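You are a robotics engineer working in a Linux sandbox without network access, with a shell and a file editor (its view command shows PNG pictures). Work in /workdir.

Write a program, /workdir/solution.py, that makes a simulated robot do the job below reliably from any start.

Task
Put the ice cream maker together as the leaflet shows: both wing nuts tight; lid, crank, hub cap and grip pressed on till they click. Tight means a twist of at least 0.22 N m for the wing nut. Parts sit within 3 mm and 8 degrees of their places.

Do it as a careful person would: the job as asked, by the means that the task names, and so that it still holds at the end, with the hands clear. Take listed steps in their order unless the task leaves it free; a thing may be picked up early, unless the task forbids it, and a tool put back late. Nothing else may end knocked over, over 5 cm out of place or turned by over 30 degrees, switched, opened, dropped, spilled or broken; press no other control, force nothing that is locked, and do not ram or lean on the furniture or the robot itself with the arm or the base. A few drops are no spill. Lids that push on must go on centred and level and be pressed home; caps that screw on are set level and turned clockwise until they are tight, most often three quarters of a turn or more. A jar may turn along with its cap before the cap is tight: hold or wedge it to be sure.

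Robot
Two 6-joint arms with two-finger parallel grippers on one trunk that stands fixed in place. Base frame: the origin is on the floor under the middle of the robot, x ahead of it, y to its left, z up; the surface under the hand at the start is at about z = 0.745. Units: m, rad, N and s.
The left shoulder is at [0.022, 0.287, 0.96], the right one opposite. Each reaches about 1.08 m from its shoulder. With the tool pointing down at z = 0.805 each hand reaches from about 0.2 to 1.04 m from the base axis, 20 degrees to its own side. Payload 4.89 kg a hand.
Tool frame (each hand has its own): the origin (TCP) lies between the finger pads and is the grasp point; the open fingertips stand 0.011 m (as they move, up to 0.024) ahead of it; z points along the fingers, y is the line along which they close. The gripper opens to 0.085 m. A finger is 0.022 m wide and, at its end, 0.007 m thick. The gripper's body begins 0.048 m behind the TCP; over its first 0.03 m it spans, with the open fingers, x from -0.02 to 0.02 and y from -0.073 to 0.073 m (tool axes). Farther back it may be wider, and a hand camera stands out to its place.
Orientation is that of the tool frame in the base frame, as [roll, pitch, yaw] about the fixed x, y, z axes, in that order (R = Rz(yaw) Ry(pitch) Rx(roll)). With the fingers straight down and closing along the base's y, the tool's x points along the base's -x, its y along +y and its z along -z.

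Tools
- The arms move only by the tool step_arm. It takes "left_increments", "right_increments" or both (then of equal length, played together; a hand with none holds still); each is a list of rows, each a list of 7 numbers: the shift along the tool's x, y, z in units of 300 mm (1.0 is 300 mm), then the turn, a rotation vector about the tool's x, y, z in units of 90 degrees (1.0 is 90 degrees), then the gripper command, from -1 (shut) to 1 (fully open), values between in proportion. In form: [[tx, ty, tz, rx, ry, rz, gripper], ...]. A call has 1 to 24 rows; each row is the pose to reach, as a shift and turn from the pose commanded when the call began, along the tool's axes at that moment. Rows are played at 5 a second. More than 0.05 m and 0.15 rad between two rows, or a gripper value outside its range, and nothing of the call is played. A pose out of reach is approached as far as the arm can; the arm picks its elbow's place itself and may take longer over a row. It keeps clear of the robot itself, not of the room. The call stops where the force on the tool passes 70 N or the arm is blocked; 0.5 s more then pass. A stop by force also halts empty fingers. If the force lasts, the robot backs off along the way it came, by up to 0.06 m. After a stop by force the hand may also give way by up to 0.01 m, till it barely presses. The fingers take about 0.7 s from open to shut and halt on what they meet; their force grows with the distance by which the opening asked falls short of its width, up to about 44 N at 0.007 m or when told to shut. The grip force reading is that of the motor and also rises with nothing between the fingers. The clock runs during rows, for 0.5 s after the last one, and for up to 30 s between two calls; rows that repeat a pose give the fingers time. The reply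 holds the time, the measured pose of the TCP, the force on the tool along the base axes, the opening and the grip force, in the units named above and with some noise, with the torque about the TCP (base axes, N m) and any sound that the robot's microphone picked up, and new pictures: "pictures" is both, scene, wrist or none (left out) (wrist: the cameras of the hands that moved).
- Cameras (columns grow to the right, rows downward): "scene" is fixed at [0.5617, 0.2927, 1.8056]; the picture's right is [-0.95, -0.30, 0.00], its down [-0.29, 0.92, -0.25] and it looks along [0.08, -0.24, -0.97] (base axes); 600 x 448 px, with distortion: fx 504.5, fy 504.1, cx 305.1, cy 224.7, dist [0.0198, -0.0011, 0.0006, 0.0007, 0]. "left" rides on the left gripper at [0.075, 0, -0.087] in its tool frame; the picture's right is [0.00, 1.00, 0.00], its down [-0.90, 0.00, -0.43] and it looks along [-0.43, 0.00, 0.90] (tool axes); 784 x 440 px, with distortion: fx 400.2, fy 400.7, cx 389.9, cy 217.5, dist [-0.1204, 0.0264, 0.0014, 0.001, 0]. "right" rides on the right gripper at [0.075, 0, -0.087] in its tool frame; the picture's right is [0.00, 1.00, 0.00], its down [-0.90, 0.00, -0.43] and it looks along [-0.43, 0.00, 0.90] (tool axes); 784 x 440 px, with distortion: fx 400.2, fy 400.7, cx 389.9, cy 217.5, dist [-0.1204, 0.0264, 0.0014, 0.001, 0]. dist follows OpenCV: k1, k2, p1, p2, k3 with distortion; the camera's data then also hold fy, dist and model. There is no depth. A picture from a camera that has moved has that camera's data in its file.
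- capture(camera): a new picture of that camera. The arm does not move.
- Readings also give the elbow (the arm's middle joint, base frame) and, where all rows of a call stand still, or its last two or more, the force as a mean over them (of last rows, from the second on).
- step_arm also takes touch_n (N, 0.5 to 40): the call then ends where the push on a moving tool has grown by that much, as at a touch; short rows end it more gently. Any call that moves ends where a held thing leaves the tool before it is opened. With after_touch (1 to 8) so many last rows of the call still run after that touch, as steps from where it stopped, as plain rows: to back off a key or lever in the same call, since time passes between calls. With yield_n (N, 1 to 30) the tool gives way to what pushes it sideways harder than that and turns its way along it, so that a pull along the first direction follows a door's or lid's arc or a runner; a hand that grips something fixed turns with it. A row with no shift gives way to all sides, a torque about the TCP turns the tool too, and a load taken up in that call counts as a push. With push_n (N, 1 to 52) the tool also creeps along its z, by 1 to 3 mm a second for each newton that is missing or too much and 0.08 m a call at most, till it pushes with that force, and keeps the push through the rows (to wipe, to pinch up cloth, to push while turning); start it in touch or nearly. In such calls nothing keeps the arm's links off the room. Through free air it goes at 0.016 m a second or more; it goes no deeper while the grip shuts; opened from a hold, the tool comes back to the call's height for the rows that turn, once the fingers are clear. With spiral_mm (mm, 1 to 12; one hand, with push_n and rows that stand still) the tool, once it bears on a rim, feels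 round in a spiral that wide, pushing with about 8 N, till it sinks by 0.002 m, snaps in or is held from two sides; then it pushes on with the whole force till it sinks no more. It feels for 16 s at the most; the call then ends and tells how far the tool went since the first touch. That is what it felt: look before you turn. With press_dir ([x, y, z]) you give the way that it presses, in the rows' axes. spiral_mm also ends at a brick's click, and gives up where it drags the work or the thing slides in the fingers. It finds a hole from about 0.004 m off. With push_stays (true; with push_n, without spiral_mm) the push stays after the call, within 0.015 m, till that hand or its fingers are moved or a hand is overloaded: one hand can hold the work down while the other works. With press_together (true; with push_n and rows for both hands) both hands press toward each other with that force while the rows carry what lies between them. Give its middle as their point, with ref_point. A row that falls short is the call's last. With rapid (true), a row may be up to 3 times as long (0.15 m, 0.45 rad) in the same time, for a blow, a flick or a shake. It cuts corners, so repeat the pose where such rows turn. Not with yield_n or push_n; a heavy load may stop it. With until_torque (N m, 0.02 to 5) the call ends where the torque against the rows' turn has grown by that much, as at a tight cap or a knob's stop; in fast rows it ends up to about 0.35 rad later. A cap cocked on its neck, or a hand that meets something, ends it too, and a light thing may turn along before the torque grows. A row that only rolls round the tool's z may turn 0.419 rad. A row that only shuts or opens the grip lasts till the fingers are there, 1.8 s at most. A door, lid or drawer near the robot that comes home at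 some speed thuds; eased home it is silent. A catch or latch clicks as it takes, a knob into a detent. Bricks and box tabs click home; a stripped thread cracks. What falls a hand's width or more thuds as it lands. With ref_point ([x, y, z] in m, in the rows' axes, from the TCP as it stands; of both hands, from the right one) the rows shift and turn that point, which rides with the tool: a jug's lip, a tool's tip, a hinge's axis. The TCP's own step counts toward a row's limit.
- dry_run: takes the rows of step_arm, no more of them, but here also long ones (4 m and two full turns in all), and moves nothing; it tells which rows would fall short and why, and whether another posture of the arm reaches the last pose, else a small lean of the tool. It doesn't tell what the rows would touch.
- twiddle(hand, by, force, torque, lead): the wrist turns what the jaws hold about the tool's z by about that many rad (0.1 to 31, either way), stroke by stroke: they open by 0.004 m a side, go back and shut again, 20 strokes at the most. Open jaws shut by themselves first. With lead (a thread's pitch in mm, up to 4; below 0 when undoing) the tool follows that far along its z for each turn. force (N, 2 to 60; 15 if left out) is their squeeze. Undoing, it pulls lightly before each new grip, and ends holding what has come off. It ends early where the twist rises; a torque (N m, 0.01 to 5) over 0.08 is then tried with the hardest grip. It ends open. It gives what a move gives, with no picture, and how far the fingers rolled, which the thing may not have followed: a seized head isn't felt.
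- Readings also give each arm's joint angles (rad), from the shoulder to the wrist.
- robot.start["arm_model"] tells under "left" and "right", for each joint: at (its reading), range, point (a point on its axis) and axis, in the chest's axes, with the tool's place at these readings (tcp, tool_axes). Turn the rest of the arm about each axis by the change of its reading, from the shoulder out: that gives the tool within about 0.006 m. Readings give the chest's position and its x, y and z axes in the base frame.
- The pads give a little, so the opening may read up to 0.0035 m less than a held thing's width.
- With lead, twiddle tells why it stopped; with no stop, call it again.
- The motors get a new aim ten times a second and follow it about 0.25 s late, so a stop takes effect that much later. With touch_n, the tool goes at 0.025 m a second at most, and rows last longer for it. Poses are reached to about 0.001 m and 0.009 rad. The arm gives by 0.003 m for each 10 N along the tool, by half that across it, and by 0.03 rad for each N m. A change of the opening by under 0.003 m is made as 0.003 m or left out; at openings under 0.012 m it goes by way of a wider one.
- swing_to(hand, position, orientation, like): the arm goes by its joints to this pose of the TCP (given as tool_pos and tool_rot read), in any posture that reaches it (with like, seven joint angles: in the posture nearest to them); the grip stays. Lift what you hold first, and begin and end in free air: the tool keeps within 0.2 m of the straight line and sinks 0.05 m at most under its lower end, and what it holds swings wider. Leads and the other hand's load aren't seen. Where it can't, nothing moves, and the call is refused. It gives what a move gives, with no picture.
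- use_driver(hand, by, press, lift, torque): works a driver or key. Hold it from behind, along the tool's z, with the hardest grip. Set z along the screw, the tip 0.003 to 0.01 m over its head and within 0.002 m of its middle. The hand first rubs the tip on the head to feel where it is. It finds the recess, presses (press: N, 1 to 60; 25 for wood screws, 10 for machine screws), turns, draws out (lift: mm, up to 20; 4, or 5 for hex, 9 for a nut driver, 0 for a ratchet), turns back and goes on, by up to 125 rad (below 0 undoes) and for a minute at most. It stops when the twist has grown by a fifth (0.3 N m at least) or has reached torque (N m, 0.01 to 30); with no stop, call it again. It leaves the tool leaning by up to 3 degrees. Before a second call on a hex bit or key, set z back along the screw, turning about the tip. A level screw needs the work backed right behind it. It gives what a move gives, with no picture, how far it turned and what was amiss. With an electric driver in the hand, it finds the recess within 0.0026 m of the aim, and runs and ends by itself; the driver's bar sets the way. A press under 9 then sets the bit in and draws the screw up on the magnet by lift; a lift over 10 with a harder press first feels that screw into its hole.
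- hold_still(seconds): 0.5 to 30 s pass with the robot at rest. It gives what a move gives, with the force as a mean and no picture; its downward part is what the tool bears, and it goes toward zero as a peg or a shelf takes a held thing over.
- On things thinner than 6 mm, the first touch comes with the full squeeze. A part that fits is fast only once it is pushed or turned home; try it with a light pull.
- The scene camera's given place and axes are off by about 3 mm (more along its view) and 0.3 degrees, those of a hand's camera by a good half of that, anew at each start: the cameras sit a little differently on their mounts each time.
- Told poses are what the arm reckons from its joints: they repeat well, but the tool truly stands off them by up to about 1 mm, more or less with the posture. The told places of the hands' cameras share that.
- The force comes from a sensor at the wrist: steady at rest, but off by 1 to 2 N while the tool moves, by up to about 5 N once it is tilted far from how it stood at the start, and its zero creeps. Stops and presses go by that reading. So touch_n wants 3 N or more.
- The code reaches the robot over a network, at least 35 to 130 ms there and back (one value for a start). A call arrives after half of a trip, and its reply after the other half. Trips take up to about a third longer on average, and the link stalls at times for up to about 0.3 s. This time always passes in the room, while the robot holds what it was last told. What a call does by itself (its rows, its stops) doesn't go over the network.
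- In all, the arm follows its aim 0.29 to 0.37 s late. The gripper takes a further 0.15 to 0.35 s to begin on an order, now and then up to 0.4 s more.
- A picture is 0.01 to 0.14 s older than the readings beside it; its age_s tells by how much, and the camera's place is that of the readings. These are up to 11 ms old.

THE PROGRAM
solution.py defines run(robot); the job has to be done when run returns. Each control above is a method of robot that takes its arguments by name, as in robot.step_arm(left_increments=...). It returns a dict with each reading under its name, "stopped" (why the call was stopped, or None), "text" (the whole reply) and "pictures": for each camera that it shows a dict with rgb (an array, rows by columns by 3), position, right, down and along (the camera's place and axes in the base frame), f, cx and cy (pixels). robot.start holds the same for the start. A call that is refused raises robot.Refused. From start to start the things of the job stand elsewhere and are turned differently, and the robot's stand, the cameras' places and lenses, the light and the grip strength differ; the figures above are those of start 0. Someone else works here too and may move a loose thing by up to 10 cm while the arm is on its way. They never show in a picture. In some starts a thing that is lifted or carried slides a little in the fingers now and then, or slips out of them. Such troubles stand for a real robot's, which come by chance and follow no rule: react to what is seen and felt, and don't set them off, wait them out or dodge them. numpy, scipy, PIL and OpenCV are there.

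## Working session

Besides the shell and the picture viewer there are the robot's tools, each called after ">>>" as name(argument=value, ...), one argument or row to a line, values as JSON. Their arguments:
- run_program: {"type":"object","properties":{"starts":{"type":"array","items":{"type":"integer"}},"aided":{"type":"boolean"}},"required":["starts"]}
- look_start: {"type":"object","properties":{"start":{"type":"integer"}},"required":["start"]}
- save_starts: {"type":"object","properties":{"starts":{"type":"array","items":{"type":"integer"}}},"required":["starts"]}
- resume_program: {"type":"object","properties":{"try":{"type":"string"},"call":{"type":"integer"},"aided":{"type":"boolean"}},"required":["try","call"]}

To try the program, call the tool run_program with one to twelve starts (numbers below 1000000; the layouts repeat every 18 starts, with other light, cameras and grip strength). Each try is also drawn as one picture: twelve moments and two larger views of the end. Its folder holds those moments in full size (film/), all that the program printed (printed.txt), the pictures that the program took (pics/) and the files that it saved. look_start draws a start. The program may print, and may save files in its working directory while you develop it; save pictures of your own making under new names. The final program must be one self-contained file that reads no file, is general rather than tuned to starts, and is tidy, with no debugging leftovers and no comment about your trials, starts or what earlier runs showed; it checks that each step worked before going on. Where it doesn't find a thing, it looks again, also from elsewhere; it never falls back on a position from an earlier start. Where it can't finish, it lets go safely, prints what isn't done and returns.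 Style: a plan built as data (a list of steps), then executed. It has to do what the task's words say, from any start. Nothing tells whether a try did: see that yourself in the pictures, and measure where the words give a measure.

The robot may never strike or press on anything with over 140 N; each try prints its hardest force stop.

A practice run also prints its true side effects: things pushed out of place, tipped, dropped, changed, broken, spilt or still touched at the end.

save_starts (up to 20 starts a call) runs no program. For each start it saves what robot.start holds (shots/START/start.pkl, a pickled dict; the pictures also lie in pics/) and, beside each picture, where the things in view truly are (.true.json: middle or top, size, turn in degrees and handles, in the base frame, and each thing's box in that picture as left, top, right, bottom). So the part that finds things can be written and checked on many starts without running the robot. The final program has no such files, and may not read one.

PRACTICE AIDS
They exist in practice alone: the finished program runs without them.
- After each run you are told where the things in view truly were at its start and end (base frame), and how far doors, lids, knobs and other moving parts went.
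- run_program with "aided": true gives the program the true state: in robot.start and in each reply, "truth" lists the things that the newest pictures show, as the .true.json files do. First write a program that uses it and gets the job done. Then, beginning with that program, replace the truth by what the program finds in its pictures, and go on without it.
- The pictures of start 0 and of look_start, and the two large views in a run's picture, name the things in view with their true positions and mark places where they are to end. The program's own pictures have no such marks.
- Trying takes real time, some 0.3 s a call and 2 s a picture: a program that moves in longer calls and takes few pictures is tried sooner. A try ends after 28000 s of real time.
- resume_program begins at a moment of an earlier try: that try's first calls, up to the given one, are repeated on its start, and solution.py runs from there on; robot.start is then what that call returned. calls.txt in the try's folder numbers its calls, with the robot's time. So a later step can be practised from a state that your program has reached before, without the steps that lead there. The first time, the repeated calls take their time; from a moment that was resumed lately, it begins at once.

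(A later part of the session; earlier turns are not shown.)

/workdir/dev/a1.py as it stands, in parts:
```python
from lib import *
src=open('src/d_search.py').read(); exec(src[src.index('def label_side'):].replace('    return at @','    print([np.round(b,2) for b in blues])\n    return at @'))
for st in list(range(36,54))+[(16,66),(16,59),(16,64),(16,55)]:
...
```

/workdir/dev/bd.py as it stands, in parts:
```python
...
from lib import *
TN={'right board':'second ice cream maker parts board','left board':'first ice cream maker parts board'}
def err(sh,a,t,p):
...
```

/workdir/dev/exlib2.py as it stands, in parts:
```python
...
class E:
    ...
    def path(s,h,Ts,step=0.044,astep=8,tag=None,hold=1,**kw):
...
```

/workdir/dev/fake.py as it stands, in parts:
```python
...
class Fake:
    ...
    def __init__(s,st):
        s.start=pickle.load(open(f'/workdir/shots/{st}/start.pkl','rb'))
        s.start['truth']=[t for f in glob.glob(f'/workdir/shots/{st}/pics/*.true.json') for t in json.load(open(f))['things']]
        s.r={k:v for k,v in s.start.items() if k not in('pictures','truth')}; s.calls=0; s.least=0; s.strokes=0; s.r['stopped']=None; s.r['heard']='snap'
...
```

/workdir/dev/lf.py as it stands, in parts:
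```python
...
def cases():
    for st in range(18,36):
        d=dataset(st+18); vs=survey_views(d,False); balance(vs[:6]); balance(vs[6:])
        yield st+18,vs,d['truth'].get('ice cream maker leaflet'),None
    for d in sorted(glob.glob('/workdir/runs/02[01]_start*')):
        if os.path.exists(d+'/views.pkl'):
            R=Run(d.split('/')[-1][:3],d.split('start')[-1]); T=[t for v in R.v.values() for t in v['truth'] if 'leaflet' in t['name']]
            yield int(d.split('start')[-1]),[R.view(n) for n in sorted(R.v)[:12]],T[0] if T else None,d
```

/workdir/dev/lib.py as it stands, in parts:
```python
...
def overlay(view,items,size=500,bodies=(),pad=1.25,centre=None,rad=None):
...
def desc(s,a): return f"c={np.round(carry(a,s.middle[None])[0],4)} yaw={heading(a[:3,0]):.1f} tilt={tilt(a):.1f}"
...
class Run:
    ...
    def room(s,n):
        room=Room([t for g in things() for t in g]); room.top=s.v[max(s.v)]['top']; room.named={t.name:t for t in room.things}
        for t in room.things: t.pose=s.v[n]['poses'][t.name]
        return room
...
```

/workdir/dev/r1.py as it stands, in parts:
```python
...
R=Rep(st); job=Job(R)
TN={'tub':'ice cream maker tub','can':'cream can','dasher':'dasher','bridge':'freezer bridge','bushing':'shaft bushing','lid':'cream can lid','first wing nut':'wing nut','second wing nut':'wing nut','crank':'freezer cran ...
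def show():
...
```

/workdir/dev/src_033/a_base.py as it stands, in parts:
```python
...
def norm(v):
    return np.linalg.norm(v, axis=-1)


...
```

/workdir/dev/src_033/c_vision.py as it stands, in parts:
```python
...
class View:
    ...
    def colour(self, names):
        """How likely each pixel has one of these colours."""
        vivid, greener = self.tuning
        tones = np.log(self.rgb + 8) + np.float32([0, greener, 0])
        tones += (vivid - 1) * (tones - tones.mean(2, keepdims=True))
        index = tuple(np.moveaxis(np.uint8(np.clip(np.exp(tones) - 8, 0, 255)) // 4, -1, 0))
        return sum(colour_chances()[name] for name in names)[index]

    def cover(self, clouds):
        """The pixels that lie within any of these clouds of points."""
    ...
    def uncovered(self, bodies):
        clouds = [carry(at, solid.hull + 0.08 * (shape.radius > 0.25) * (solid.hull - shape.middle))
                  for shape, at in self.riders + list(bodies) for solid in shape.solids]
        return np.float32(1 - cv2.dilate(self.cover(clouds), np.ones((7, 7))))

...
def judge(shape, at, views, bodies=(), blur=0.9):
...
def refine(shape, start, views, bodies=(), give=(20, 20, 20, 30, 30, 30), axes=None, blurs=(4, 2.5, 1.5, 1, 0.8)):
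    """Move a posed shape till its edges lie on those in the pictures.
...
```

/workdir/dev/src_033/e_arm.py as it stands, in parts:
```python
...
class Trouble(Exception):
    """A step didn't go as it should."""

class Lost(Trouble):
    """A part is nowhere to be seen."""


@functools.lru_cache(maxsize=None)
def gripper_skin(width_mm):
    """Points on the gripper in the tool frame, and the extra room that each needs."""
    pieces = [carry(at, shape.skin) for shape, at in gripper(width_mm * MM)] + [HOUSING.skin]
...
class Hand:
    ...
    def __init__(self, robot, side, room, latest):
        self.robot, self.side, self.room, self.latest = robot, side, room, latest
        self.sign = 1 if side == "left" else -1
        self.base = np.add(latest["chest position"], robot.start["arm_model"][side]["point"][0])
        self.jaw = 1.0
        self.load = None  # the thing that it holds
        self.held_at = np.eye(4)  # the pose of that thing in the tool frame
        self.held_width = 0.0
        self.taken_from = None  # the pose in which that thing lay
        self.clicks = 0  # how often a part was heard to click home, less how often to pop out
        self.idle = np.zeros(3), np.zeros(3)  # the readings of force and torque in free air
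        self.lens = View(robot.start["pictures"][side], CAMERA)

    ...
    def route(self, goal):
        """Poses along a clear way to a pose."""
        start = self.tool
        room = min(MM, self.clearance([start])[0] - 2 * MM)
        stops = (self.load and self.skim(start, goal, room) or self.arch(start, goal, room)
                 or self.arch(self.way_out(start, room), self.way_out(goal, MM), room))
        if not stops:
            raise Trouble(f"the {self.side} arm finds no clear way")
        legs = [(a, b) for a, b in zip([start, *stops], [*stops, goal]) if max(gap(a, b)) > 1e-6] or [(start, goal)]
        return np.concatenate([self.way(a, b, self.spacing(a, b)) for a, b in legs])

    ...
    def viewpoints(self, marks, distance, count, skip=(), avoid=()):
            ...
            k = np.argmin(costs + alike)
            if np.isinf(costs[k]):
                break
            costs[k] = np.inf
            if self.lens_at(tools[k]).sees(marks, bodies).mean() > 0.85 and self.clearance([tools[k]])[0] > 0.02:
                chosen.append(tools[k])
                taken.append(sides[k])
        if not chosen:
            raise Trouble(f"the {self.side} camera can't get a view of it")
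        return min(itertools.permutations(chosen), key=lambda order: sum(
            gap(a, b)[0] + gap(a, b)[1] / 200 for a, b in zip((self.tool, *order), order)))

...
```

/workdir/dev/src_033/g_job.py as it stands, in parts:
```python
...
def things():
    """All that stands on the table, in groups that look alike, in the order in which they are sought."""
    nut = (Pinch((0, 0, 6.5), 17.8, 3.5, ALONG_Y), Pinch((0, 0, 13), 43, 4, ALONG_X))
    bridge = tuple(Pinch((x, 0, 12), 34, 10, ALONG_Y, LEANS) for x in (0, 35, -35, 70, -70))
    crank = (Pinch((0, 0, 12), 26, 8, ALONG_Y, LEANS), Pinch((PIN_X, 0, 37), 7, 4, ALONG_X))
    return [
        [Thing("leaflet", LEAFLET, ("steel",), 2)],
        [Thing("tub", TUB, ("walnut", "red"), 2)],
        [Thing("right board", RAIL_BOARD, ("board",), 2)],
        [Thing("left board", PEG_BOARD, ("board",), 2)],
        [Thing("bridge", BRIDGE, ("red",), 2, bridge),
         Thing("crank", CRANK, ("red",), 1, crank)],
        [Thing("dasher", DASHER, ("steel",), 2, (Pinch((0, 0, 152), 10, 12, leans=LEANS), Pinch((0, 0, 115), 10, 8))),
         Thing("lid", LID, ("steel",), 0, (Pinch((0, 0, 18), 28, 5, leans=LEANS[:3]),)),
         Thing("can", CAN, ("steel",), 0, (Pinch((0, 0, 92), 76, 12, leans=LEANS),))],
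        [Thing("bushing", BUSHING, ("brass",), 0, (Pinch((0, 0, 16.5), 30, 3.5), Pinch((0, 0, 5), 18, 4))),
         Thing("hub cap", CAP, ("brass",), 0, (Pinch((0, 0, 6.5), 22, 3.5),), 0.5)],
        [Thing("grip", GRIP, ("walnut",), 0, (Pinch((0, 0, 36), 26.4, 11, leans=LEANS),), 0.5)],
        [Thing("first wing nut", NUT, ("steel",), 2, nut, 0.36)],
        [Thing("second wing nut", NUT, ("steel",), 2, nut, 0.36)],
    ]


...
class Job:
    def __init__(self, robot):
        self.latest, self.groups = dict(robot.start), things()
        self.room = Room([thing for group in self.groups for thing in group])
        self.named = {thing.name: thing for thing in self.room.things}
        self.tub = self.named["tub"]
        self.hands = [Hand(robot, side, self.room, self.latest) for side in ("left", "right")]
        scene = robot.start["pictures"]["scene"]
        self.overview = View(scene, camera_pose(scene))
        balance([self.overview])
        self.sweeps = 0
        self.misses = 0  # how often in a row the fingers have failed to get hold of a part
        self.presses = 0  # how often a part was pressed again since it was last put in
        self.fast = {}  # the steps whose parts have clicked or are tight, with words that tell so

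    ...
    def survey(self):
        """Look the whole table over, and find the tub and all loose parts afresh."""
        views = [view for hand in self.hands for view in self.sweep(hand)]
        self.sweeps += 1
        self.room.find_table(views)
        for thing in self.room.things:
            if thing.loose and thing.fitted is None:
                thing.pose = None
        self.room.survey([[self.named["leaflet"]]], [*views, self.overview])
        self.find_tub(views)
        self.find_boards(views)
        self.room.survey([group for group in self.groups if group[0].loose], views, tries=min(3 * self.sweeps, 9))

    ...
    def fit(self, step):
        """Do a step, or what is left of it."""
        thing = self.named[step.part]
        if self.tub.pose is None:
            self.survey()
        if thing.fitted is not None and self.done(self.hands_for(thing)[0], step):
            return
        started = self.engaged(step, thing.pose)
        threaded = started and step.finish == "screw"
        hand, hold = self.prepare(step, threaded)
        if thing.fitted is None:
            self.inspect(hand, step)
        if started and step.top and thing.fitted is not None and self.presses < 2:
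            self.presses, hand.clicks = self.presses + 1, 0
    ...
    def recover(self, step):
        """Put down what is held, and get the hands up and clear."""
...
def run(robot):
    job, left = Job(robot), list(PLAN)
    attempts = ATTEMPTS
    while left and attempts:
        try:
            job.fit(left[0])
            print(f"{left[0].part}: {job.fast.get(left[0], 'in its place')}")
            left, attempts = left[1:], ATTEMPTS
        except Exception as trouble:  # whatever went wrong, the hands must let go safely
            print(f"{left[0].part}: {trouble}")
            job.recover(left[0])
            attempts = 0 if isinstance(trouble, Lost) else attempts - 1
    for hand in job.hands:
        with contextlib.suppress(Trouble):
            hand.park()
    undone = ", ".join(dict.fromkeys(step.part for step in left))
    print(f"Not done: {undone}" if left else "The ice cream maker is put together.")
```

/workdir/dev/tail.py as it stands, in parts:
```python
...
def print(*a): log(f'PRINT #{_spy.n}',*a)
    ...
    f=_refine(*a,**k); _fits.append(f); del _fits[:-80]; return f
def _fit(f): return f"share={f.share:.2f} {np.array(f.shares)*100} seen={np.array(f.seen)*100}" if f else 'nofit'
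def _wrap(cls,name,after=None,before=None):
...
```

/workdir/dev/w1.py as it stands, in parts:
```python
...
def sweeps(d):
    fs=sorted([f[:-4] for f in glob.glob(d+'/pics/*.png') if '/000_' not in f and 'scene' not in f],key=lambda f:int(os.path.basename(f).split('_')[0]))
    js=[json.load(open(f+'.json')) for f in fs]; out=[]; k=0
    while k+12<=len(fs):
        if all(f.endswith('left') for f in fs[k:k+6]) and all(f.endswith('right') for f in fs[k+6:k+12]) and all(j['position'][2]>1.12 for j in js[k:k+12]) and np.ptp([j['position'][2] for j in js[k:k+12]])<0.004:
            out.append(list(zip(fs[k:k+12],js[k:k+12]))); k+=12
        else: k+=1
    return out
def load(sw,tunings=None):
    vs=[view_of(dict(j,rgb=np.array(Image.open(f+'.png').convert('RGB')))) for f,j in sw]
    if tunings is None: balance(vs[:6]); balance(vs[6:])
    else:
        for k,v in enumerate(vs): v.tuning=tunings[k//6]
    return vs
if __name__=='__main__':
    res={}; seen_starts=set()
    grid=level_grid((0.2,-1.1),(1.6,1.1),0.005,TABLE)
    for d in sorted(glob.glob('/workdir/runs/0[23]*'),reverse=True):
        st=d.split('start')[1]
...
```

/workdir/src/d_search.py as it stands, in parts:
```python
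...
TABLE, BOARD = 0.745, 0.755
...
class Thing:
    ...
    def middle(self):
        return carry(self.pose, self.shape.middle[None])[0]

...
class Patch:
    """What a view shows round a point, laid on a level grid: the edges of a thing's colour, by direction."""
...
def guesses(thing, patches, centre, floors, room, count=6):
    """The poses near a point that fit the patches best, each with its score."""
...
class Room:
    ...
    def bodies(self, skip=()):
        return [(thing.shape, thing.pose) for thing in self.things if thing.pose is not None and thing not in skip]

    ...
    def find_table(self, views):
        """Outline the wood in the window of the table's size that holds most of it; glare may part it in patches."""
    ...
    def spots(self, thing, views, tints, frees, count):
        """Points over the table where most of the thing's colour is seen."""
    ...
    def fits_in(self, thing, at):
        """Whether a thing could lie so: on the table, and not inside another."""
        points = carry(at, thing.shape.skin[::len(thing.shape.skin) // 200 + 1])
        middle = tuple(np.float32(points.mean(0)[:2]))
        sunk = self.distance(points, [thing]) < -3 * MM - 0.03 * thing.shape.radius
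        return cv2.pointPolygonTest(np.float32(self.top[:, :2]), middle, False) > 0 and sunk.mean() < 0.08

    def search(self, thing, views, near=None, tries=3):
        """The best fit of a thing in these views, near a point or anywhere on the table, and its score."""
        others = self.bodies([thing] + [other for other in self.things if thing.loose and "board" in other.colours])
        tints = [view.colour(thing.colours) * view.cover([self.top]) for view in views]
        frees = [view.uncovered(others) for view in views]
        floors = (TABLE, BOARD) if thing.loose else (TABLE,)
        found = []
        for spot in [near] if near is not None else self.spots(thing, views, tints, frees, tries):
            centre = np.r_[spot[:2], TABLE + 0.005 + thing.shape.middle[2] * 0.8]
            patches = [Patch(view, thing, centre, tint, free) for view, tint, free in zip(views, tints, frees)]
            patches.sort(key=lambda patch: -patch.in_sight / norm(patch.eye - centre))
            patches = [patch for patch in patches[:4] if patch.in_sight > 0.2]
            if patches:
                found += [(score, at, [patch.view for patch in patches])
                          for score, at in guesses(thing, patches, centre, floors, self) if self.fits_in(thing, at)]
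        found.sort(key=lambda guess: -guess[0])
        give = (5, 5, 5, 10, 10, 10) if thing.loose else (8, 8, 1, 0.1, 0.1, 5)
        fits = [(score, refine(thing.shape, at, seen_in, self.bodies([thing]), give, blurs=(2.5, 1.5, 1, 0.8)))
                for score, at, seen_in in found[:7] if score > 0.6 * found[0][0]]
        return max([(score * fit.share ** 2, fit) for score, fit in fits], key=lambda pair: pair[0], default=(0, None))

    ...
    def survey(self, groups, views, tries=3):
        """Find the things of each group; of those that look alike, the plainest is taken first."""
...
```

View /workdir/v/a.png

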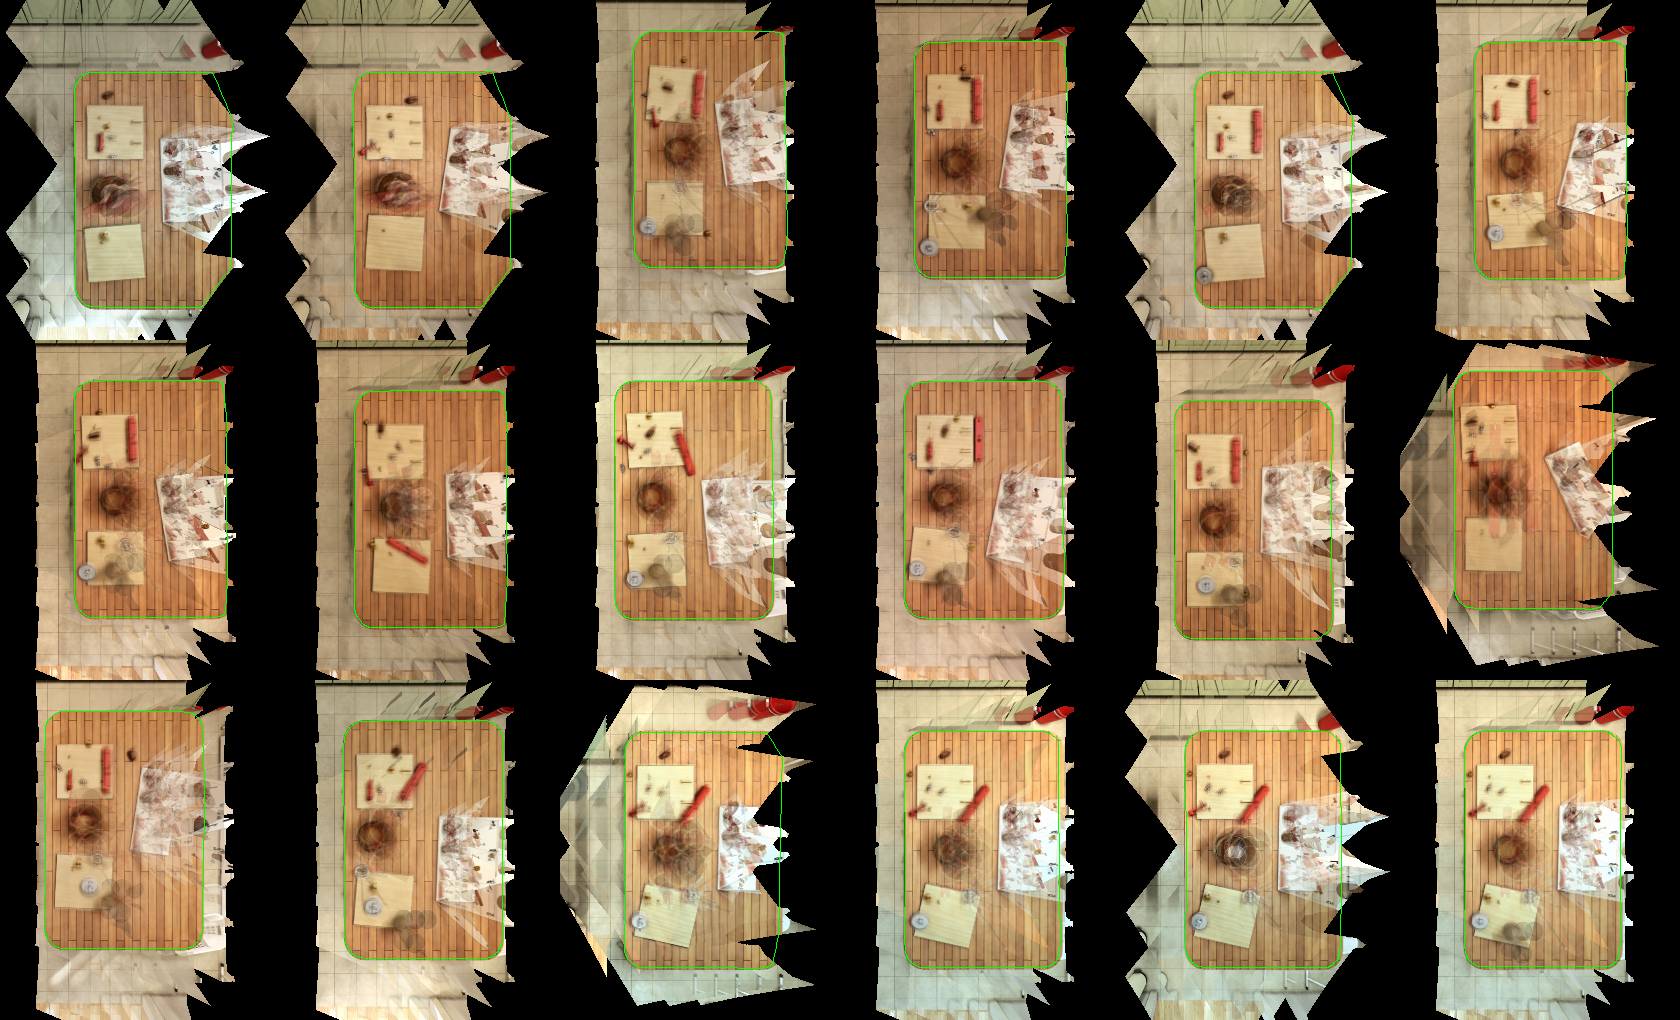

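```bash
cd /workdir && python - <<'EOF'
p='src/e_arm.py'; s=open(p).read()
s=s.replace('''class Lost(Trouble):
    """A part is nowhere to be seen."""
''','''class Lost(Trouble):
    """A part is nowhere to be seen."""


class Blocked(Trouble):
    """Things stand in the way, or are reckoned to."""
''')
s=s.replace('raise Trouble(f"the {self.side} arm finds no clear way")','raise Blocked(f"the {self.side} arm finds no clear way")')
s=s.replace('''raise Trouble(f"the {self.side} camera can't get a view of it")''','''raise Blocked(f"the {self.side} camera can't get a view of it")''')
open(p,'w').write(s)
EOF
cd dev && cat > w4.py <<'EOF'
"""the whole survey on the saved sweeps of earlier tries"""
import sys
from fake import *
from w1 import sweeps
from PIL import Image
TN={'tub':'ice cream maker tub','can':'cream can','dasher':'dasher','bridge':'freezer bridge','bushing':'shaft bushing','lid':'cream can lid','first wing nut':'wing nut','second wing nut':'wing nut','crank':'freezer crank','hub cap':'hub cap','grip':'crank grip','right board':'second ice cream maker parts board','left board':'first ice cream maker parts board'}
def pic(f):
    p=json.load(open(f+'.json')); p['rgb']=np.array(Image.open(f+'.png').convert('RGB')); return p
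def truth_of(d,st):
    if os.path.exists(f'/workdir/shots/{st}'):
        return [t for f in glob.glob(f'/workdir/shots/{st}/pics/*.true.json') for t in json.load(open(f))['things']]
    if os.path.exists(d+'/views.pkl'):
        return [t for v in pickle.load(open(d+'/views.pkl','rb'))[:12] for t in v['truth']]
    return []
def job_for(d,tint=None):
    R=Fake(0); R.start=dict(R.start,pictures={c:pic(f'{d}/pics/000_{c}') for c in('scene','left','right')})
    job=Job(R); job.queue=[]
    def capture(camera):
        f,_=job.queue.pop(0); assert f.endswith(camera); p=pic(f)
        if tint: p['rgb']=tint(p['rgb'],camera)
        return {'pictures':{camera:p}}
    R.capture=capture
    for h in job.hands: h.travel=lambda goal:None
    sw=job.sweep; job.got=[]
    def sweep(h):
        v=sw(h); job.got.extend(v); return v
    job.sweep=sweep
    return job
def report(job,truth):
    bad=[]
    for t in job.room.things:
        ts=[q for q in truth if q['name']==TN.get(t.name)]
        if t.pose is None: bad.append(t.name+':NONE')
        elif ts:
            e=min(norm(t.middle-q['centre']) for q in ts)*1000
            if e>8: bad.append(f'{t.name}:{e:.0f}')
    return bad
def fixed_shares(job,views):
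    return [round(float(judge(t.shape,t.pose,views,job.room.bodies([t])).share),2) if t.pose is not None else None for t in job.room.things if not t.loose]
def dirs():
    out={}
    for d in sorted(glob.glob('/workdir/runs/0[23]*'),reverse=True):
        st=d.split('start')[1]
        if st not in out and len(os.listdir(d+'/pics'))>26: out[st]=d
    return out
if __name__=='__main__':
    k,n=int(sys.argv[1]),int(sys.argv[2])
    for st,d in list(dirs().items())[k::n]:
        if len(sys.argv)>3 and st not in sys.argv[3:]: continue
        sws=sweeps(d)
        if not sws: continue
        job=job_for(d); job.queue=list(sws[0]); job.survey(); truth=truth_of(d,st)
        out=[fixed_shares(job,job.got[-12:])]
        bad=report(job,truth)
        for sw in sws[1:3]:
            job.queue=list(sw); out.append(fixed_shares(job,[v for h in job.hands for v in job.sweep(h)]))
        print(st,len(truth),bad,*out,flush=True)
EOF
cat par.sh; ls ../shots | tr '\n' ' '
```

```text
#!/bin/bash
export OMP_NUM_THREADS=1 OPENBLAS_NUM_THREADS=1
(python $1 18 19 20 21 22 23 24 25 26 > /tmp/o1 2>&1 &  python $1 27 28 29 30 31 32 33 34 35 > /tmp/o2 2>&1; wait); cat /tmp/o1 /tmp/o2
0 1 10 1006 11 12 13 14 15 16 17 18 19 2 20 2024 21 22 23 24 25 26 27 28 29 3 30 31 32 33 34 35 4 5 50009 6 7 8 9 
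```

>>> save_starts(
  starts=[2016,2017,2018,2019,2020,2021,2022,2023,2025,2026,2027,2029,2030],
)

```text
shots/2016: start.pkl, pics/000_scene.true.json, pics/000_right.true.json, pics/000_left.true.json
shots/2017: start.pkl, pics/000_scene.true.json, pics/000_right.true.json, pics/000_left.true.json
shots/2018: start.pkl, pics/000_scene.true.json, pics/000_right.true.json, pics/000_left.true.json
shots/2019: start.pkl, pics/000_scene.true.json, pics/000_right.true.json, pics/000_left.true.json
shots/2020: start.pkl, pics/000_scene.true.json, pics/000_right.true.json, pics/000_left.true.json
shots/2021: start.pkl, pics/000_scene.true.json, pics/000_right.true.json, pics/000_left.true.json
shots/2022: start.pkl, pics/000_scene.true.json, pics/000_right.true.json, pics/000_left.true.json
shots/2023: start.pkl, pics/000_scene.true.json, pics/000_right.true.json, pics/000_left.true.json
shots/2025: start.pkl, pics/000_scene.true.json, pics/000_right.true.json, pics/000_left.true.json
shots/2026: start.pkl, pics/000_scene.true.json, pics/000_right.true.json, pics/000_left.true.json
shots/2027: start.pkl, pics/000_scene.true.json, pics/000_right.true.json, pics/000_left.true.json
shots/2029: start.pkl, pics/000_scene.true.json, pics/000_right.true.json, pics/000_left.true.json
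shots/2030: start.pkl, pics/000_scene.true.json, pics/000_right.true.json, pics/000_left.true.json
```

```bash
cd /workdir/dev && export OMP_NUM_THREADS=1 OPENBLAS_NUM_THREADS=1 && (python w4.py 0 2 > /tmp/o1 2>&1 & python w4.py 1 2 > /tmp/o2 2>&1; wait); cat /tmp/o1 /tmp/o2
```

```text
Still running in the background as job /tmp/bash_jobs.1000/ca760f95d6a2 (pid 32392).
```

```bash
cat /tmp/bash_jobs.1000/ca760f95d6a2/stdout /tmp/bash_jobs.1000/ca760f95d6a2/stderr | sed 's/, /,/g'
```

```text
2030 39 [] [0.55,0.55,0.57,0.6] [0.52,0.18,0.49,0.57]
2026 39 [] [0.45,0.56,0.51,0.45] [0.49,0.28,0.38,0.44] [0.39,0.34,0.43,0.38]
2022 39 [] [0.6,0.52,0.48,0.54] [0.6,0.31,0.49,0.51] [0.53,0.36,0.48,0.49]
2018 33 [] [0.51,0.51,0.52,0.52] [0.53,0.34,0.43,0.52]
2025 39 [] [0.58,0.48,0.52,0.54]
2021 39 [] [0.67,0.58,0.49,0.57]
2017 39 [] [0.73,0.54,0.54,0.57] [0.66,0.45,0.46,0.55] [0.61,0.26,0.49,0.56]
161 143 [] [0.47,0.54,0.46,0.53] [0.38,0.56,0.41,0.42] [0.39,0.46,0.44,0.53]
154 154 [] [0.53,0.47,0.56,0.54]
148 143 [] [0.4,0.45,0.6,0.52]
144 146 [] [0.67,0.58,0.49,0.53] [0.56,0.49,0.54,0.42] [0.71,0.29,0.48,0.54]
2029 39 [] [0.59,0.46,0.5,0.51] [0.46,0.32,0.34,0.52]
2024 39 [] [0.5,0.54,0.56,0.54] [0.4,0.43,0.46,0.63] [0.5,0.49,0.59,0.48]
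2020 36 [] [0.58,0.59,0.57,0.59] [0.57,0.36,0.49,0.57]
2027 36 [] [0.48,0.56,0.54,0.5] [0.41,0.48,0.44,0.52]
2023 39 [] [0.54,0.53,0.59,0.56] [0.55,0.38,0.58,0.44]
2019 39 [] [0.66,0.57,0.54,0.63]
2016 39 ['dasher:NONE'] [0.18,0.57,0.54,0.52]
160 144 [] [0.65,0.49,0.48,0.53]
150 146 [] [0.7,0.53,0.56,0.59] [0.6,0.22,0.48,0.49]
146 143 [] [0.6,0.58,0.51,0.5]
155 142 [] [0.45,0.43,0.48,0.45] [0.43,0.4,0.45,0.45]
134 151 [] [0.51,0.53,0.52,0.56] [0.44,0.31,0.48,0.54] [0.51,0.36,0.55,0.59]
158 159 [] [0.55,0.53,0.6,0.5]
151 143 [] [0.59,0.53,0.5,0.55] [0.5,0.3,0.51,0.5] [0.54,0.29,0.49,0.51]
135 151 [] [0.62,0.56,0.49,0.53] [0.57,0.26,0.35,0.45] [0.69,0.38,0.5,0.59]
137 142 [] [0.76,0.56,0.51,0.46] [0.65,0.45,0.49,0.46] [0.71,0.5,0.5,0.44]
bash: line 307: 32396 Killed                     python w4.py 1 2 > /tmp/o2 2>&1
```

```bash
cd /workdir/dev && sed -i 's/        print(st,len(truth),bad,\*out,flush=True)/        print(st,len(truth),bad,*out,flush=True); del job; __import__("gc").collect()/' w4.py && cat > w5.py <<'EOF'
from w4 import *
st=sys.argv[1]; d=dirs()[st]; job=job_for(d); job.queue=list(sweeps(d)[0])
views=[v for h in job.hands for v in job.sweep(h)]; job.room.find_table(views)
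room=job.room; thing=job.named['leaflet']; vs=[*views,job.overview]
tints=[v.colour(thing.colours)*v.cover([room.top]) for v in vs]; frees=[v.uncovered([]) for v in vs]
print('radius',thing.shape.radius,thing.shape.middle)
for spot in room.spots(thing,vs,tints,frees,3):
    centre=np.r_[spot[:2],TABLE+0.005+thing.shape.middle[2]*0.8]
    ps=[Patch(v,thing,centre,t,f) for v,t,f in zip(vs,tints,frees)]
    ps.sort(key=lambda p:-p.in_sight/norm(p.eye-centre)); ps=[p for p in ps[:4] if p.in_sight>0.2]
    print('spot',spot,[vs.index(p.view) for p in ps])
    for sc,at in guesses(thing,ps,centre,(TABLE,),room):
        f=refine(thing.shape,at,[p.view for p in ps],[],(8,8,1,.1,.1,5),blurs=(2.5,1.5,1,.8))
        print('  ',f'{sc:.3f}',desc(thing.shape,at),room.fits_in(thing,at),f'{f.share:.2f}')
sc,fit=room.search(thing,vs)
print(desc(thing.shape,fit.pose),fit.share)
ims=[overlay(v,[(thing.shape,fit.pose)],size=450) for v in (vs[2],vs[3],vs[8],vs[12])]
cv2.imwrite('/workdir/v/a.png',np.hstack(ims))
EOF
python w5.py 2016
```

```text
radius 0.26676300343188525 [0.     0.0025 0.1325]
spot [ 1.1605 -0.0078  0.845 ] [8, 12, 2]
   0.111 c=[ 1.097  -0.0084  0.8775] yaw=-103.1 tilt=0.0 True 0.36
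   0.116 c=[ 1.0974 -0.0072  0.8775] yaw=-103.0 tilt=0.0 True 0.36
spot [0.5203 0.3123 0.845 ] [5, 0, 4, 12]
spot [ 1.2939 -0.2479  0.845 ] [12]
   0.126 c=[ 1.2015 -0.1725  0.8775] yaw=-15.6 tilt=0.0 True 0.41
   0.129 c=[ 1.2025 -0.1721  0.8775] yaw=-15.6 tilt=0.0 True 0.41
   0.031 c=[ 1.3189 -0.1971  0.8775] yaw=-11.6 tilt=0.0 True 0.36
   0.016 c=[ 1.3333 -0.0817  0.8775] yaw=-98.7 tilt=0.0 False 0.29
c=[ 1.1883 -0.1683  0.8772] yaw=-15.4 tilt=0.0 0.4101255603990624
```

View /workdir/v/a.png

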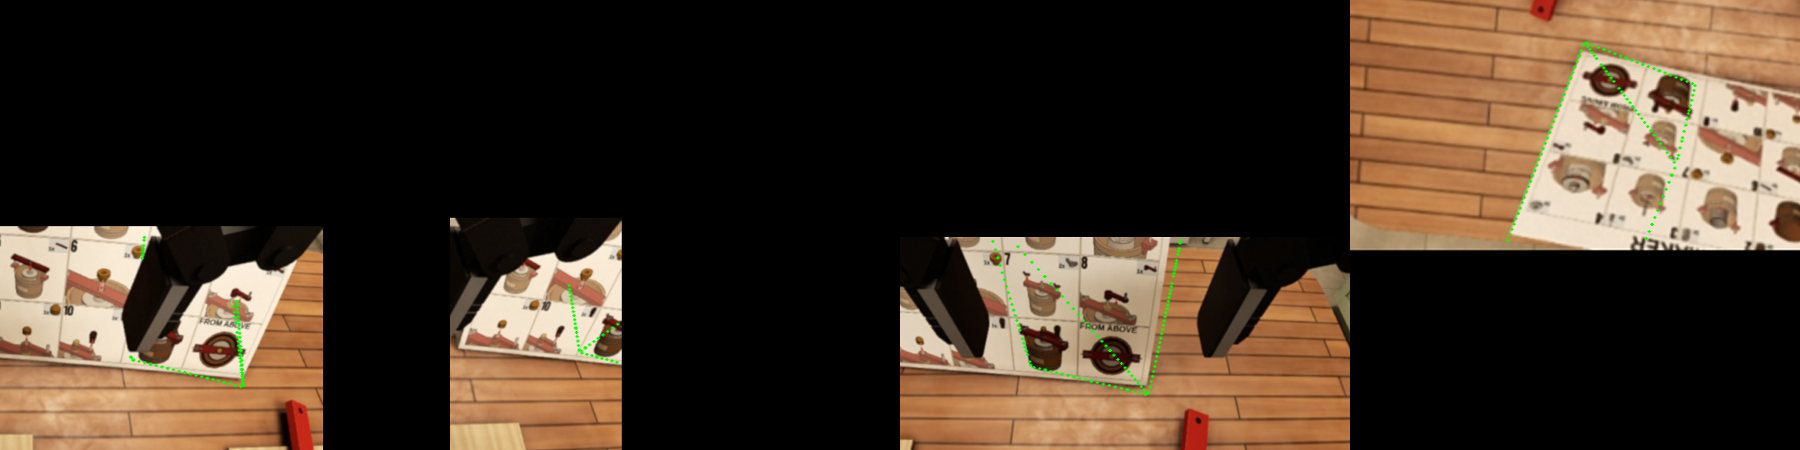

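```bash
cd /workdir && python - <<'EOF'
p='src/d_search.py'; s=open(p).read()
old='''                found += [(score, at, [patch.view for patch in patches])
                          for score, at in guesses(thing, patches, centre, floors, self) if self.fits_in(thing, at)]
        found.sort(key=lambda guess: -guess[0])
        give = (5, 5, 5, 10, 10, 10) if thing.loose else (8, 8, 1, 0.1, 0.1, 5)
        fits = [(score, refine(thing.shape, at, seen_in, self.bodies([thing]), give, blurs=(2.5, 1.5, 1, 0.8)))
'''
new='''                found += [(score, at, [patch.view for patch in patches] if thing.loose else views)
                          for score, at in guesses(thing, patches, centre, floors, self) if self.fits_in(thing, at)]
        found.sort(key=lambda guess: -guess[0])
        give = (5, 5, 5, 10, 10, 10) if thing.loose else (8, 8, 1, 0.1, 0.1, 5)
        blurs = (2.5, 1.5, 1, 0.8) if thing.loose else (4, 2.5, 1.5, 1, 0.8)
        fits = [(score, refine(thing.shape, at, seen_in, self.bodies([thing]), give, blurs=blurs))
'''
assert old in s; s=s.replace(old,new); open(p,'w').write(s)
p='src/g_job.py'; s=open(p).read()
old='''        for thing in self.room.things:
            if thing.loose and thing.fitted is None:
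                thing.pose = None
        self.room.survey([[self.named["leaflet"]]]'''
new='''        for thing in self.room.things:
            if thing not in self.assembly and (thing.loose or not self.room.shows(thing, views)):
                thing.pose = None
        self.room.survey([[self.named["leaflet"]]]'''
assert old in s; s=s.replace(old,new)
old='''        self.sweeps += 1
        self.room.find_table(views)'''
new='''        self.sweeps, self.stale = self.sweeps + 1, False
        self.room.find_table(views)'''
assert old in s; s=s.replace(old,new)
old='''        self.sweeps = 0
'''
new='''        self.sweeps = 0
        self.stale = True  # whether the table has to be looked over before anything else is done
'''
assert old in s; s=s.replace(old,new)
old='''        if self.tub.pose is None:
            self.survey()
        if thing.fitted is not None and self.done'''
new='''        if self.stale or self.tub.pose is None:
            self.survey()
        if thing.fitted is not None and self.done'''
assert old in s; s=s.replace(old,new)
old='''            job.recover(left[0])
'''
new='''            job.recover(left[0])
            job.stale = isinstance(trouble, Blocked)
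'''
assert old in s; s=s.replace(old,new)
open(p,'w').write(s)
p='src/d_search.py'; s=open(p).read()
old='''    def search(self, thing, views, near=None, tries=3):'''
new='''    def shows(self, thing, views):
        """Whether the views bear out where a large thing is reckoned to be."""
        return thing.pose is not None and judge(thing.shape, thing.pose, views, self.bodies([thing])).share > 0.3

    def search(self, thing, views, near=None, tries=3):'''
s=s.replace(old,new); open(p,'w').write(s)
EOF
cd dev && python w5.py 2016 | tail -1; export OMP_NUM_THREADS=1 OPENBLAS_NUM_THREADS=1; cat > w4.sh <<'EOF'
#!/bin/bash
export OMP_NUM_THREADS=1 OPENBLAS_NUM_THREADS=1
seq 0 15 | xargs -P2 -I{} python ${1:-w4.py} {} 16
EOF
chmod +x w4.sh; ./w4.sh > /tmp/o1 2>&1; echo done
```

```text
c=[ 1.0925 -0.0067  0.8821] yaw=-97.5 tilt=0.2 0.4448601765656011
Still running in the background as job /tmp/bash_jobs.1000/abea383fc53d (pid 32649).
```

```bash
cat /tmp/bash_jobs.1000/abea383fc53d/stderr; sed 's/, /,/g' /tmp/o1; wc -l /tmp/o1; cd /workdir; diff -r dev/src_033 src; md5sum solution.py
```

```text
2029 39 [] [0.57,0.47,0.5,0.52] [0.49,0.31,0.3,0.51]
2030 39 [] [0.64,0.55,0.58,0.61] [0.56,0.17,0.47,0.6]
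154 154 [] [0.56,0.51,0.58,0.59]
150 146 [] [0.73,0.53,0.59,0.59] [0.65,0.22,0.49,0.5]
132 146 [] [0.67,0.61,0.62,0.65] [0.68,0.38,0.55,0.55]
130 143 [] [0.64,0.56,0.63,0.59] [0.66,0.48,0.57,0.59]
96 145 [] [0.56,0.44,0.53,0.55]
94 143 [] [0.67,0.6,0.46,0.53]
80 149 [] [0.66,0.51,0.5,0.56] [0.47,0.39,0.41,0.47] [0.66,0.52,0.54,0.56]
79 0 [] [0.5,0.53,0.52,0.55]
2026 39 [] [0.54,0.55,0.55,0.5] [0.47,0.3,0.45,0.48] [0.43,0.37,0.49,0.4]
2024 39 [] [0.54,0.55,0.56,0.56] [0.43,0.41,0.47,0.61] [0.5,0.51,0.6,0.54]
148 143 [] [0.5,0.45,0.62,0.52]
146 143 [] [0.71,0.58,0.54,0.56]
129 154 ['leaflet:NONE','dasher:247','second wing nut:730'] [None,0.46,0.45,0.5] [None,0.34,0.51,0.43] [None,0.31,0.42,0.6]
128 143 [] [0.68,0.59,0.53,0.54] [0.56,0.07,0.47,0.53] [0.68,0.09,0.53,0.53]
92 143 [] [0.69,0.6,0.54,0.53]
121 146 [] [0.55,0.52,0.65,0.51]
78 146 [] [0.64,0.49,0.51,0.52]
76 143 [] [0.5,0.49,0.55,0.52] [0.56,0.41,0.58,0.46] [0.49,0.43,0.43,0.52]
2022 39 [] [0.61,0.52,0.47,0.54] [0.62,0.31,0.47,0.53] [0.55,0.37,0.48,0.49]
2020 36 [] [0.68,0.59,0.6,0.61] [0.68,0.37,0.49,0.59]
144 146 [] [0.74,0.59,0.52,0.54] [0.54,0.49,0.49,0.44] [0.78,0.3,0.51,0.53]
155 142 [] [0.46,0.43,0.5,0.46] [0.48,0.41,0.48,0.49]
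133 143 [] [0.66,0.56,0.53,0.59]
127 151 [] [0.64,0.53,0.6,0.62] [0.55,0.38,0.54,0.53]
117 151 [] [0.49,0.58,0.67,0.57]
101 142 [] [0.62,0.43,0.56,0.5] [0.58,0.35,0.57,0.48] [0.62,0.36,0.57,0.56]
75 153 [] [0.61,0.54,0.53,0.41] [0.59,0.26,0.62,0.52] [0.55,0.12,0.49,0.41]
74 143 [] [0.7,0.56,0.55,0.56] [0.6,0.35,0.5,0.59]
2018 33 [] [0.63,0.52,0.53,0.52] [0.63,0.36,0.45,0.55]
2027 36 [] [0.69,0.57,0.59,0.56] [0.56,0.48,0.53,0.55]
152 151 [] [0.65,0.52,0.51,0.51]
134 151 [] [0.58,0.53,0.5,0.57] [0.52,0.37,0.45,0.59] [0.62,0.38,0.55,0.59]
124 144 [] [0.62,0.5,0.53,0.56] [0.56,0.3,0.49,0.67] [0.5,0.22,0.58,0.55]
123 149 [] [0.54,0.54,0.45,0.58]
99 151 [] [0.43,0.59,0.58,0.59]
98 149 [] [0.69,0.58,0.61,0.54]
72 146 [] [0.67,0.56,0.56,0.49]
71 143 [] [0.78,0.59,0.54,0.6] [0.68,0.5,0.46,0.63] [0.77,0.53,0.49,0.59]
2025 39 [] [0.63,0.48,0.53,0.57]
2023 39 [] [0.55,0.53,0.58,0.56] [0.44,0.37,0.54,0.44]
125 143 [] [0.61,0.51,0.49,0.57]
158 159 [] [0.59,0.53,0.61,0.51]
120 153 [] [0.52,0.53,0.48,0.61] [0.32,0.19,0.58,0.47]
122 159 [] [0.63,0.57,0.51,0.56] [0.64,0.61,0.47,0.58] [0.53,0.29,0.42,0.47]
97 145 [] [0.56,0.53,0.56,0.56]
106 144 [] [0.74,0.52,0.54,0.58]
66 153 [] [0.59,0.58,0.53,0.6]
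59 151 [] [0.66,0.6,0.54,0.63] [0.64,0.49,0.48,0.58]
2021 39 [] [0.7,0.59,0.51,0.57]
2019 39 [] [0.69,0.57,0.55,0.66]
157 146 ['second wing nut:560'] [0.61,0.48,0.53,0.52] [0.42,0.2,0.25,0.46]
151 143 [] [0.62,0.52,0.5,0.57] [0.52,0.29,0.49,0.52] [0.57,0.29,0.5,0.53]
118 154 [] [0.59,0.53,0.57,0.53]
113 151 [] [0.69,0.6,0.46,0.58]
103 146 [] [0.69,0.55,0.57,0.57]
88 0 [] [0.73,0.52,0.6,0.49]
56 143 [] [0.66,0.54,0.47,0.48]
55 151 [] [0.7,0.51,0.69,0.53] [0.63,0.34,0.66,0.55] [0.61,0.4,0.66,0.55]
2017 39 [] [0.74,0.55,0.59,0.6] [0.67,0.46,0.55,0.57] [0.65,0.27,0.54,0.6]
2016 39 [] [0.45,0.58,0.57,0.56]
147 152 [] [0.55,0.53,0.58,0.64]
135 151 [] [0.7,0.57,0.51,0.55] [0.62,0.28,0.4,0.46] [0.72,0.38,0.51,0.59]
111 154 [] [0.68,0.58,0.57,0.61] [0.57,0.39,0.56,0.65] [0.67,0.34,0.55,0.65]
109 150 [] [0.41,0.55,0.38,0.47]
86 159 [] [0.65,0.55,0.53,0.56]
85 146 [] [0.69,0.56,0.48,0.55] [0.56,0.32,0.47,0.59]
161 143 [] [0.7,0.54,0.5,0.53] [0.52,0.58,0.48,0.42] [0.71,0.47,0.46,0.53]
160 144 [] [0.67,0.5,0.48,0.55]
139 145 [] [0.7,0.56,0.61,0.59]
137 142 [] [0.76,0.57,0.54,0.51] [0.64,0.44,0.5,0.47] [0.7,0.5,0.53,0.5]
108 146 [] [0.63,0.54,0.46,0.49]
107 143 [] [0.66,0.56,0.52,0.57]
83 142 [] [0.44,0.55,0.52,0.51] [0.31,0.46,0.49,0.53] [0.35,0.47,0.55,0.5]
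81 0 [] [0.75,0.57,0.54,0.57]
76 /tmp/o1
diff -r dev/src_033/d_search.py src/d_search.py
5a6
> TABLE_SIZE = np.array([0.8, 1.2])
196c197,199
<         grid = level_grid((0.2, -1.1), (1.6, 1.1), 0.005, TABLE)
---
>         """Outline the wood in the window of the table's size that holds most of it; glare may part it in patches."""
>         cell = 0.005
>         grid = level_grid((0.2, -1.1), (1.6, 1.1), cell, TABLE)
199,202c202,205
<         wood = cv2.morphologyEx(np.uint8(cv2.blur(wood / (seen + 0.1), (3, 3)) > 0.5), cv2.MORPH_OPEN, np.ones((3, 3)))
<         wood = cv2.morphologyEx(wood, cv2.MORPH_CLOSE, np.ones((13, 13)))
<         _, labels, stats, _ = cv2.connectedComponentsWithStats(wood)
<         points = grid[labels == 1 + np.argmax(stats[1:, cv2.CC_STAT_AREA])]
---
>         wood = cv2.blur(wood / (seen + 0.1), (3, 3))
>         held = cv2.blur(wood, [round(side / cell) + 1 for side in TABLE_SIZE], borderType=cv2.BORDER_CONSTANT)
>         within = np.all(np.abs(grid - grid.reshape(-1, 3)[np.argmax(held)])[..., :2] < TABLE_SIZE / 2 + 0.012, -1)
>         points = grid[within & (cv2.morphologyEx(np.uint8(wood > 0.45), cv2.MORPH_OPEN, np.ones((3, 3))) > 0)]
204c207
<         rim = np.vstack([np.linspace(a, b, 8) for a, b in zip(corners, np.roll(corners, 1, 0))])
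---
>         rim = np.vstack([np.linspace(a, b, 8, endpoint=False) for a, b in zip(corners, np.roll(corners, -1, 0))])
235a239,242
>     def shows(self, thing, views):
>         """Whether the views bear out where a large thing is reckoned to be."""
>         return thing.pose is not None and judge(thing.shape, thing.pose, views, self.bodies([thing])).share > 0.3
> 
249c256
<                 found += [(score, at, [patch.view for patch in patches])
---
>                 found += [(score, at, [patch.view for patch in patches] if thing.loose else views)
253c260,261
<         fits = [(score, refine(thing.shape, at, seen_in, self.bodies([thing]), give, blurs=(2.5, 1.5, 1, 0.8)))
---
>         blurs = (2.5, 1.5, 1, 0.8) if thing.loose else (4, 2.5, 1.5, 1, 0.8)
>         fits = [(score, refine(thing.shape, at, seen_in, self.bodies([thing]), give, blurs=blurs))
diff -r dev/src_033/e_arm.py src/e_arm.py
18a19,22
> class Blocked(Trouble):
>     """Things stand in the way, or are reckoned to."""
> 
> 
188c192
<             raise Trouble(f"the {self.side} arm finds no clear way")
---
>             raise Blocked(f"the {self.side} arm finds no clear way")
357c361
<             raise Trouble(f"the {self.side} camera can't get a view of it")
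---
>             raise Blocked(f"the {self.side} camera can't get a view of it")
diff -r dev/src_033/g_job.py src/g_job.py
62a63
>         self.stale = True  # whether the table has to be looked over before anything else is done
127c128
<         self.sweeps += 1
---
>         self.sweeps, self.stale = self.sweeps + 1, False
130c131
<             if thing.loose and thing.fitted is None:
---
>             if thing not in self.assembly and (thing.loose or not self.room.shows(thing, views)):
594c595
<         if self.tub.pose is None:
---
>         if self.stale or self.tub.pose is None:
680a682
>             job.stale = isinstance(trouble, Blocked)
d75a95548e71c3fd81e6fd712b8ec2c0  solution.py
```

```bash
cd /workdir/dev && export OMP_NUM_THREADS=1 && sed -i 's/^sc,fit=room.search(thing,vs)/sc,fit=room.search(thing,vs); cv2.imwrite("\/workdir\/v\/b.png",cv2.resize(np.vstack([np.hstack([cv2.resize(np.uint8(v.rgb[...,::-1]),(784,440)) for v in (vs[2],vs[8],vs[12])]),np.hstack([cv2.resize(np.dstack([np.uint8(255*tints[k])]*3),(784,440)) for k in (2,8,12)])]),None,fx=.7,fy=.7))/' w5.py && python w5.py 129; grep -m3 -E "survey" ../runs/028_start129/log.txt ../runs/029_start157/log.txt; python - <<'EOF'
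import pickle,numpy as np
for d in ('028_start129','029_start157'):
    v=pickle.load(open(f'/workdir/runs/{d}/views.pkl','rb'))
    print(d,np.round(v[13]['poses']['leaflet'][:3],2).tolist() if v[13]['poses']['leaflet'] is not None else None,{(t['name'],tuple(t['centre']),t['tilt']) for x in v[:12] for t in x['truth'] if 'nut' in t['name'] or 'leaf' in t['name']})
EOF
```

```text
radius 0.26676300343188525 [0.     0.0025 0.1325]
spot [ 1.06   -0.0842  0.845 ] [8, 2, 12, 9]
spot [ 1.22   -0.2976  0.845 ] [12, 9]
spot [0.5265 0.3426 0.845 ] [5, 0, 12, 4]
../runs/028_start129/log.txt:survey #26 t=27.1 tub:2 bridge:2 crank:4 dasher:248 lid:1 can:2 bushing:2 cap:1 grip:1 nut:10 nut:730 tub=[688.9 -50.1 827.2] yaw=-90 true=[-90.0] boards=[[64.0, -34.0], [66.0, 22.0]]
../runs/028_start129/log.txt:survey #99 t=167.3 tub:2 bridge:2 crank:1 dasher:3 lid:2 bushing:7 cap:2 grip:2 nut:613 nut:585 tub=[689.6 -49.9 827.5] yaw=-90 true=[-90.0] boards=[[64.0, -34.0], [66.0, 22.0]]
../runs/028_start129/log.txt:survey #285 t=509.2 tub:2 crank:2 cap:1 grip:2 nut:1 nut:1 tub=[689.1 -50.8 826.9] yaw=-90 true=[-90.0] boards=[[64.0, -34.0], [66.0, 22.0]]
../runs/029_start157/log.txt:survey #26 t=28.7 tub:3 bridge:2 crank:2 dasher:4 lid:2 can:2 bushing:2 cap:1 grip:2 nut:2 nut:563 tub=[710.5 -12.  828. ] yaw=175 true=[175.0] boards=[[72.0, -29.0], [69.0, 28.0]]
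../runs/029_start157/log.txt:survey #480 t=922.1 tub:2 crank:2 cap:1 grip:2 nut:3 tub=[711.2 -13.5 828. ] yaw=171 true=[171.0] boards=[[72.0, -29.0], [69.0, 28.0]]
028_start129 None {('ice cream maker leaflet', (1.041, -0.098, 0.878), 0), ('wing nut', (0.557, -0.323, 0.765), 0), ('wing nut', (0.603, -0.353, 0.765), 0)}
029_start157 [[0.2, 0.98, -0.0, 1.06], [-0.98, 0.2, -0.0, 0.09], [-0.0, 0.0, 1.0, 0.75]] {('ice cream maker leaflet', (1.058, 0.093, 0.878), 0), ('wing nut', (0.65, -0.145, 0.759), 42), ('wing nut', (0.561, -0.213, 0.754), 90)}Traceback (most recent call last):
  File "/workdir/dev/w5.py", line 16, in <module>
    print(desc(thing.shape,fit.pose),fit.share)
                           ^^^^^^^^
AttributeError: 'NoneType' object has no attribute 'pose'
```

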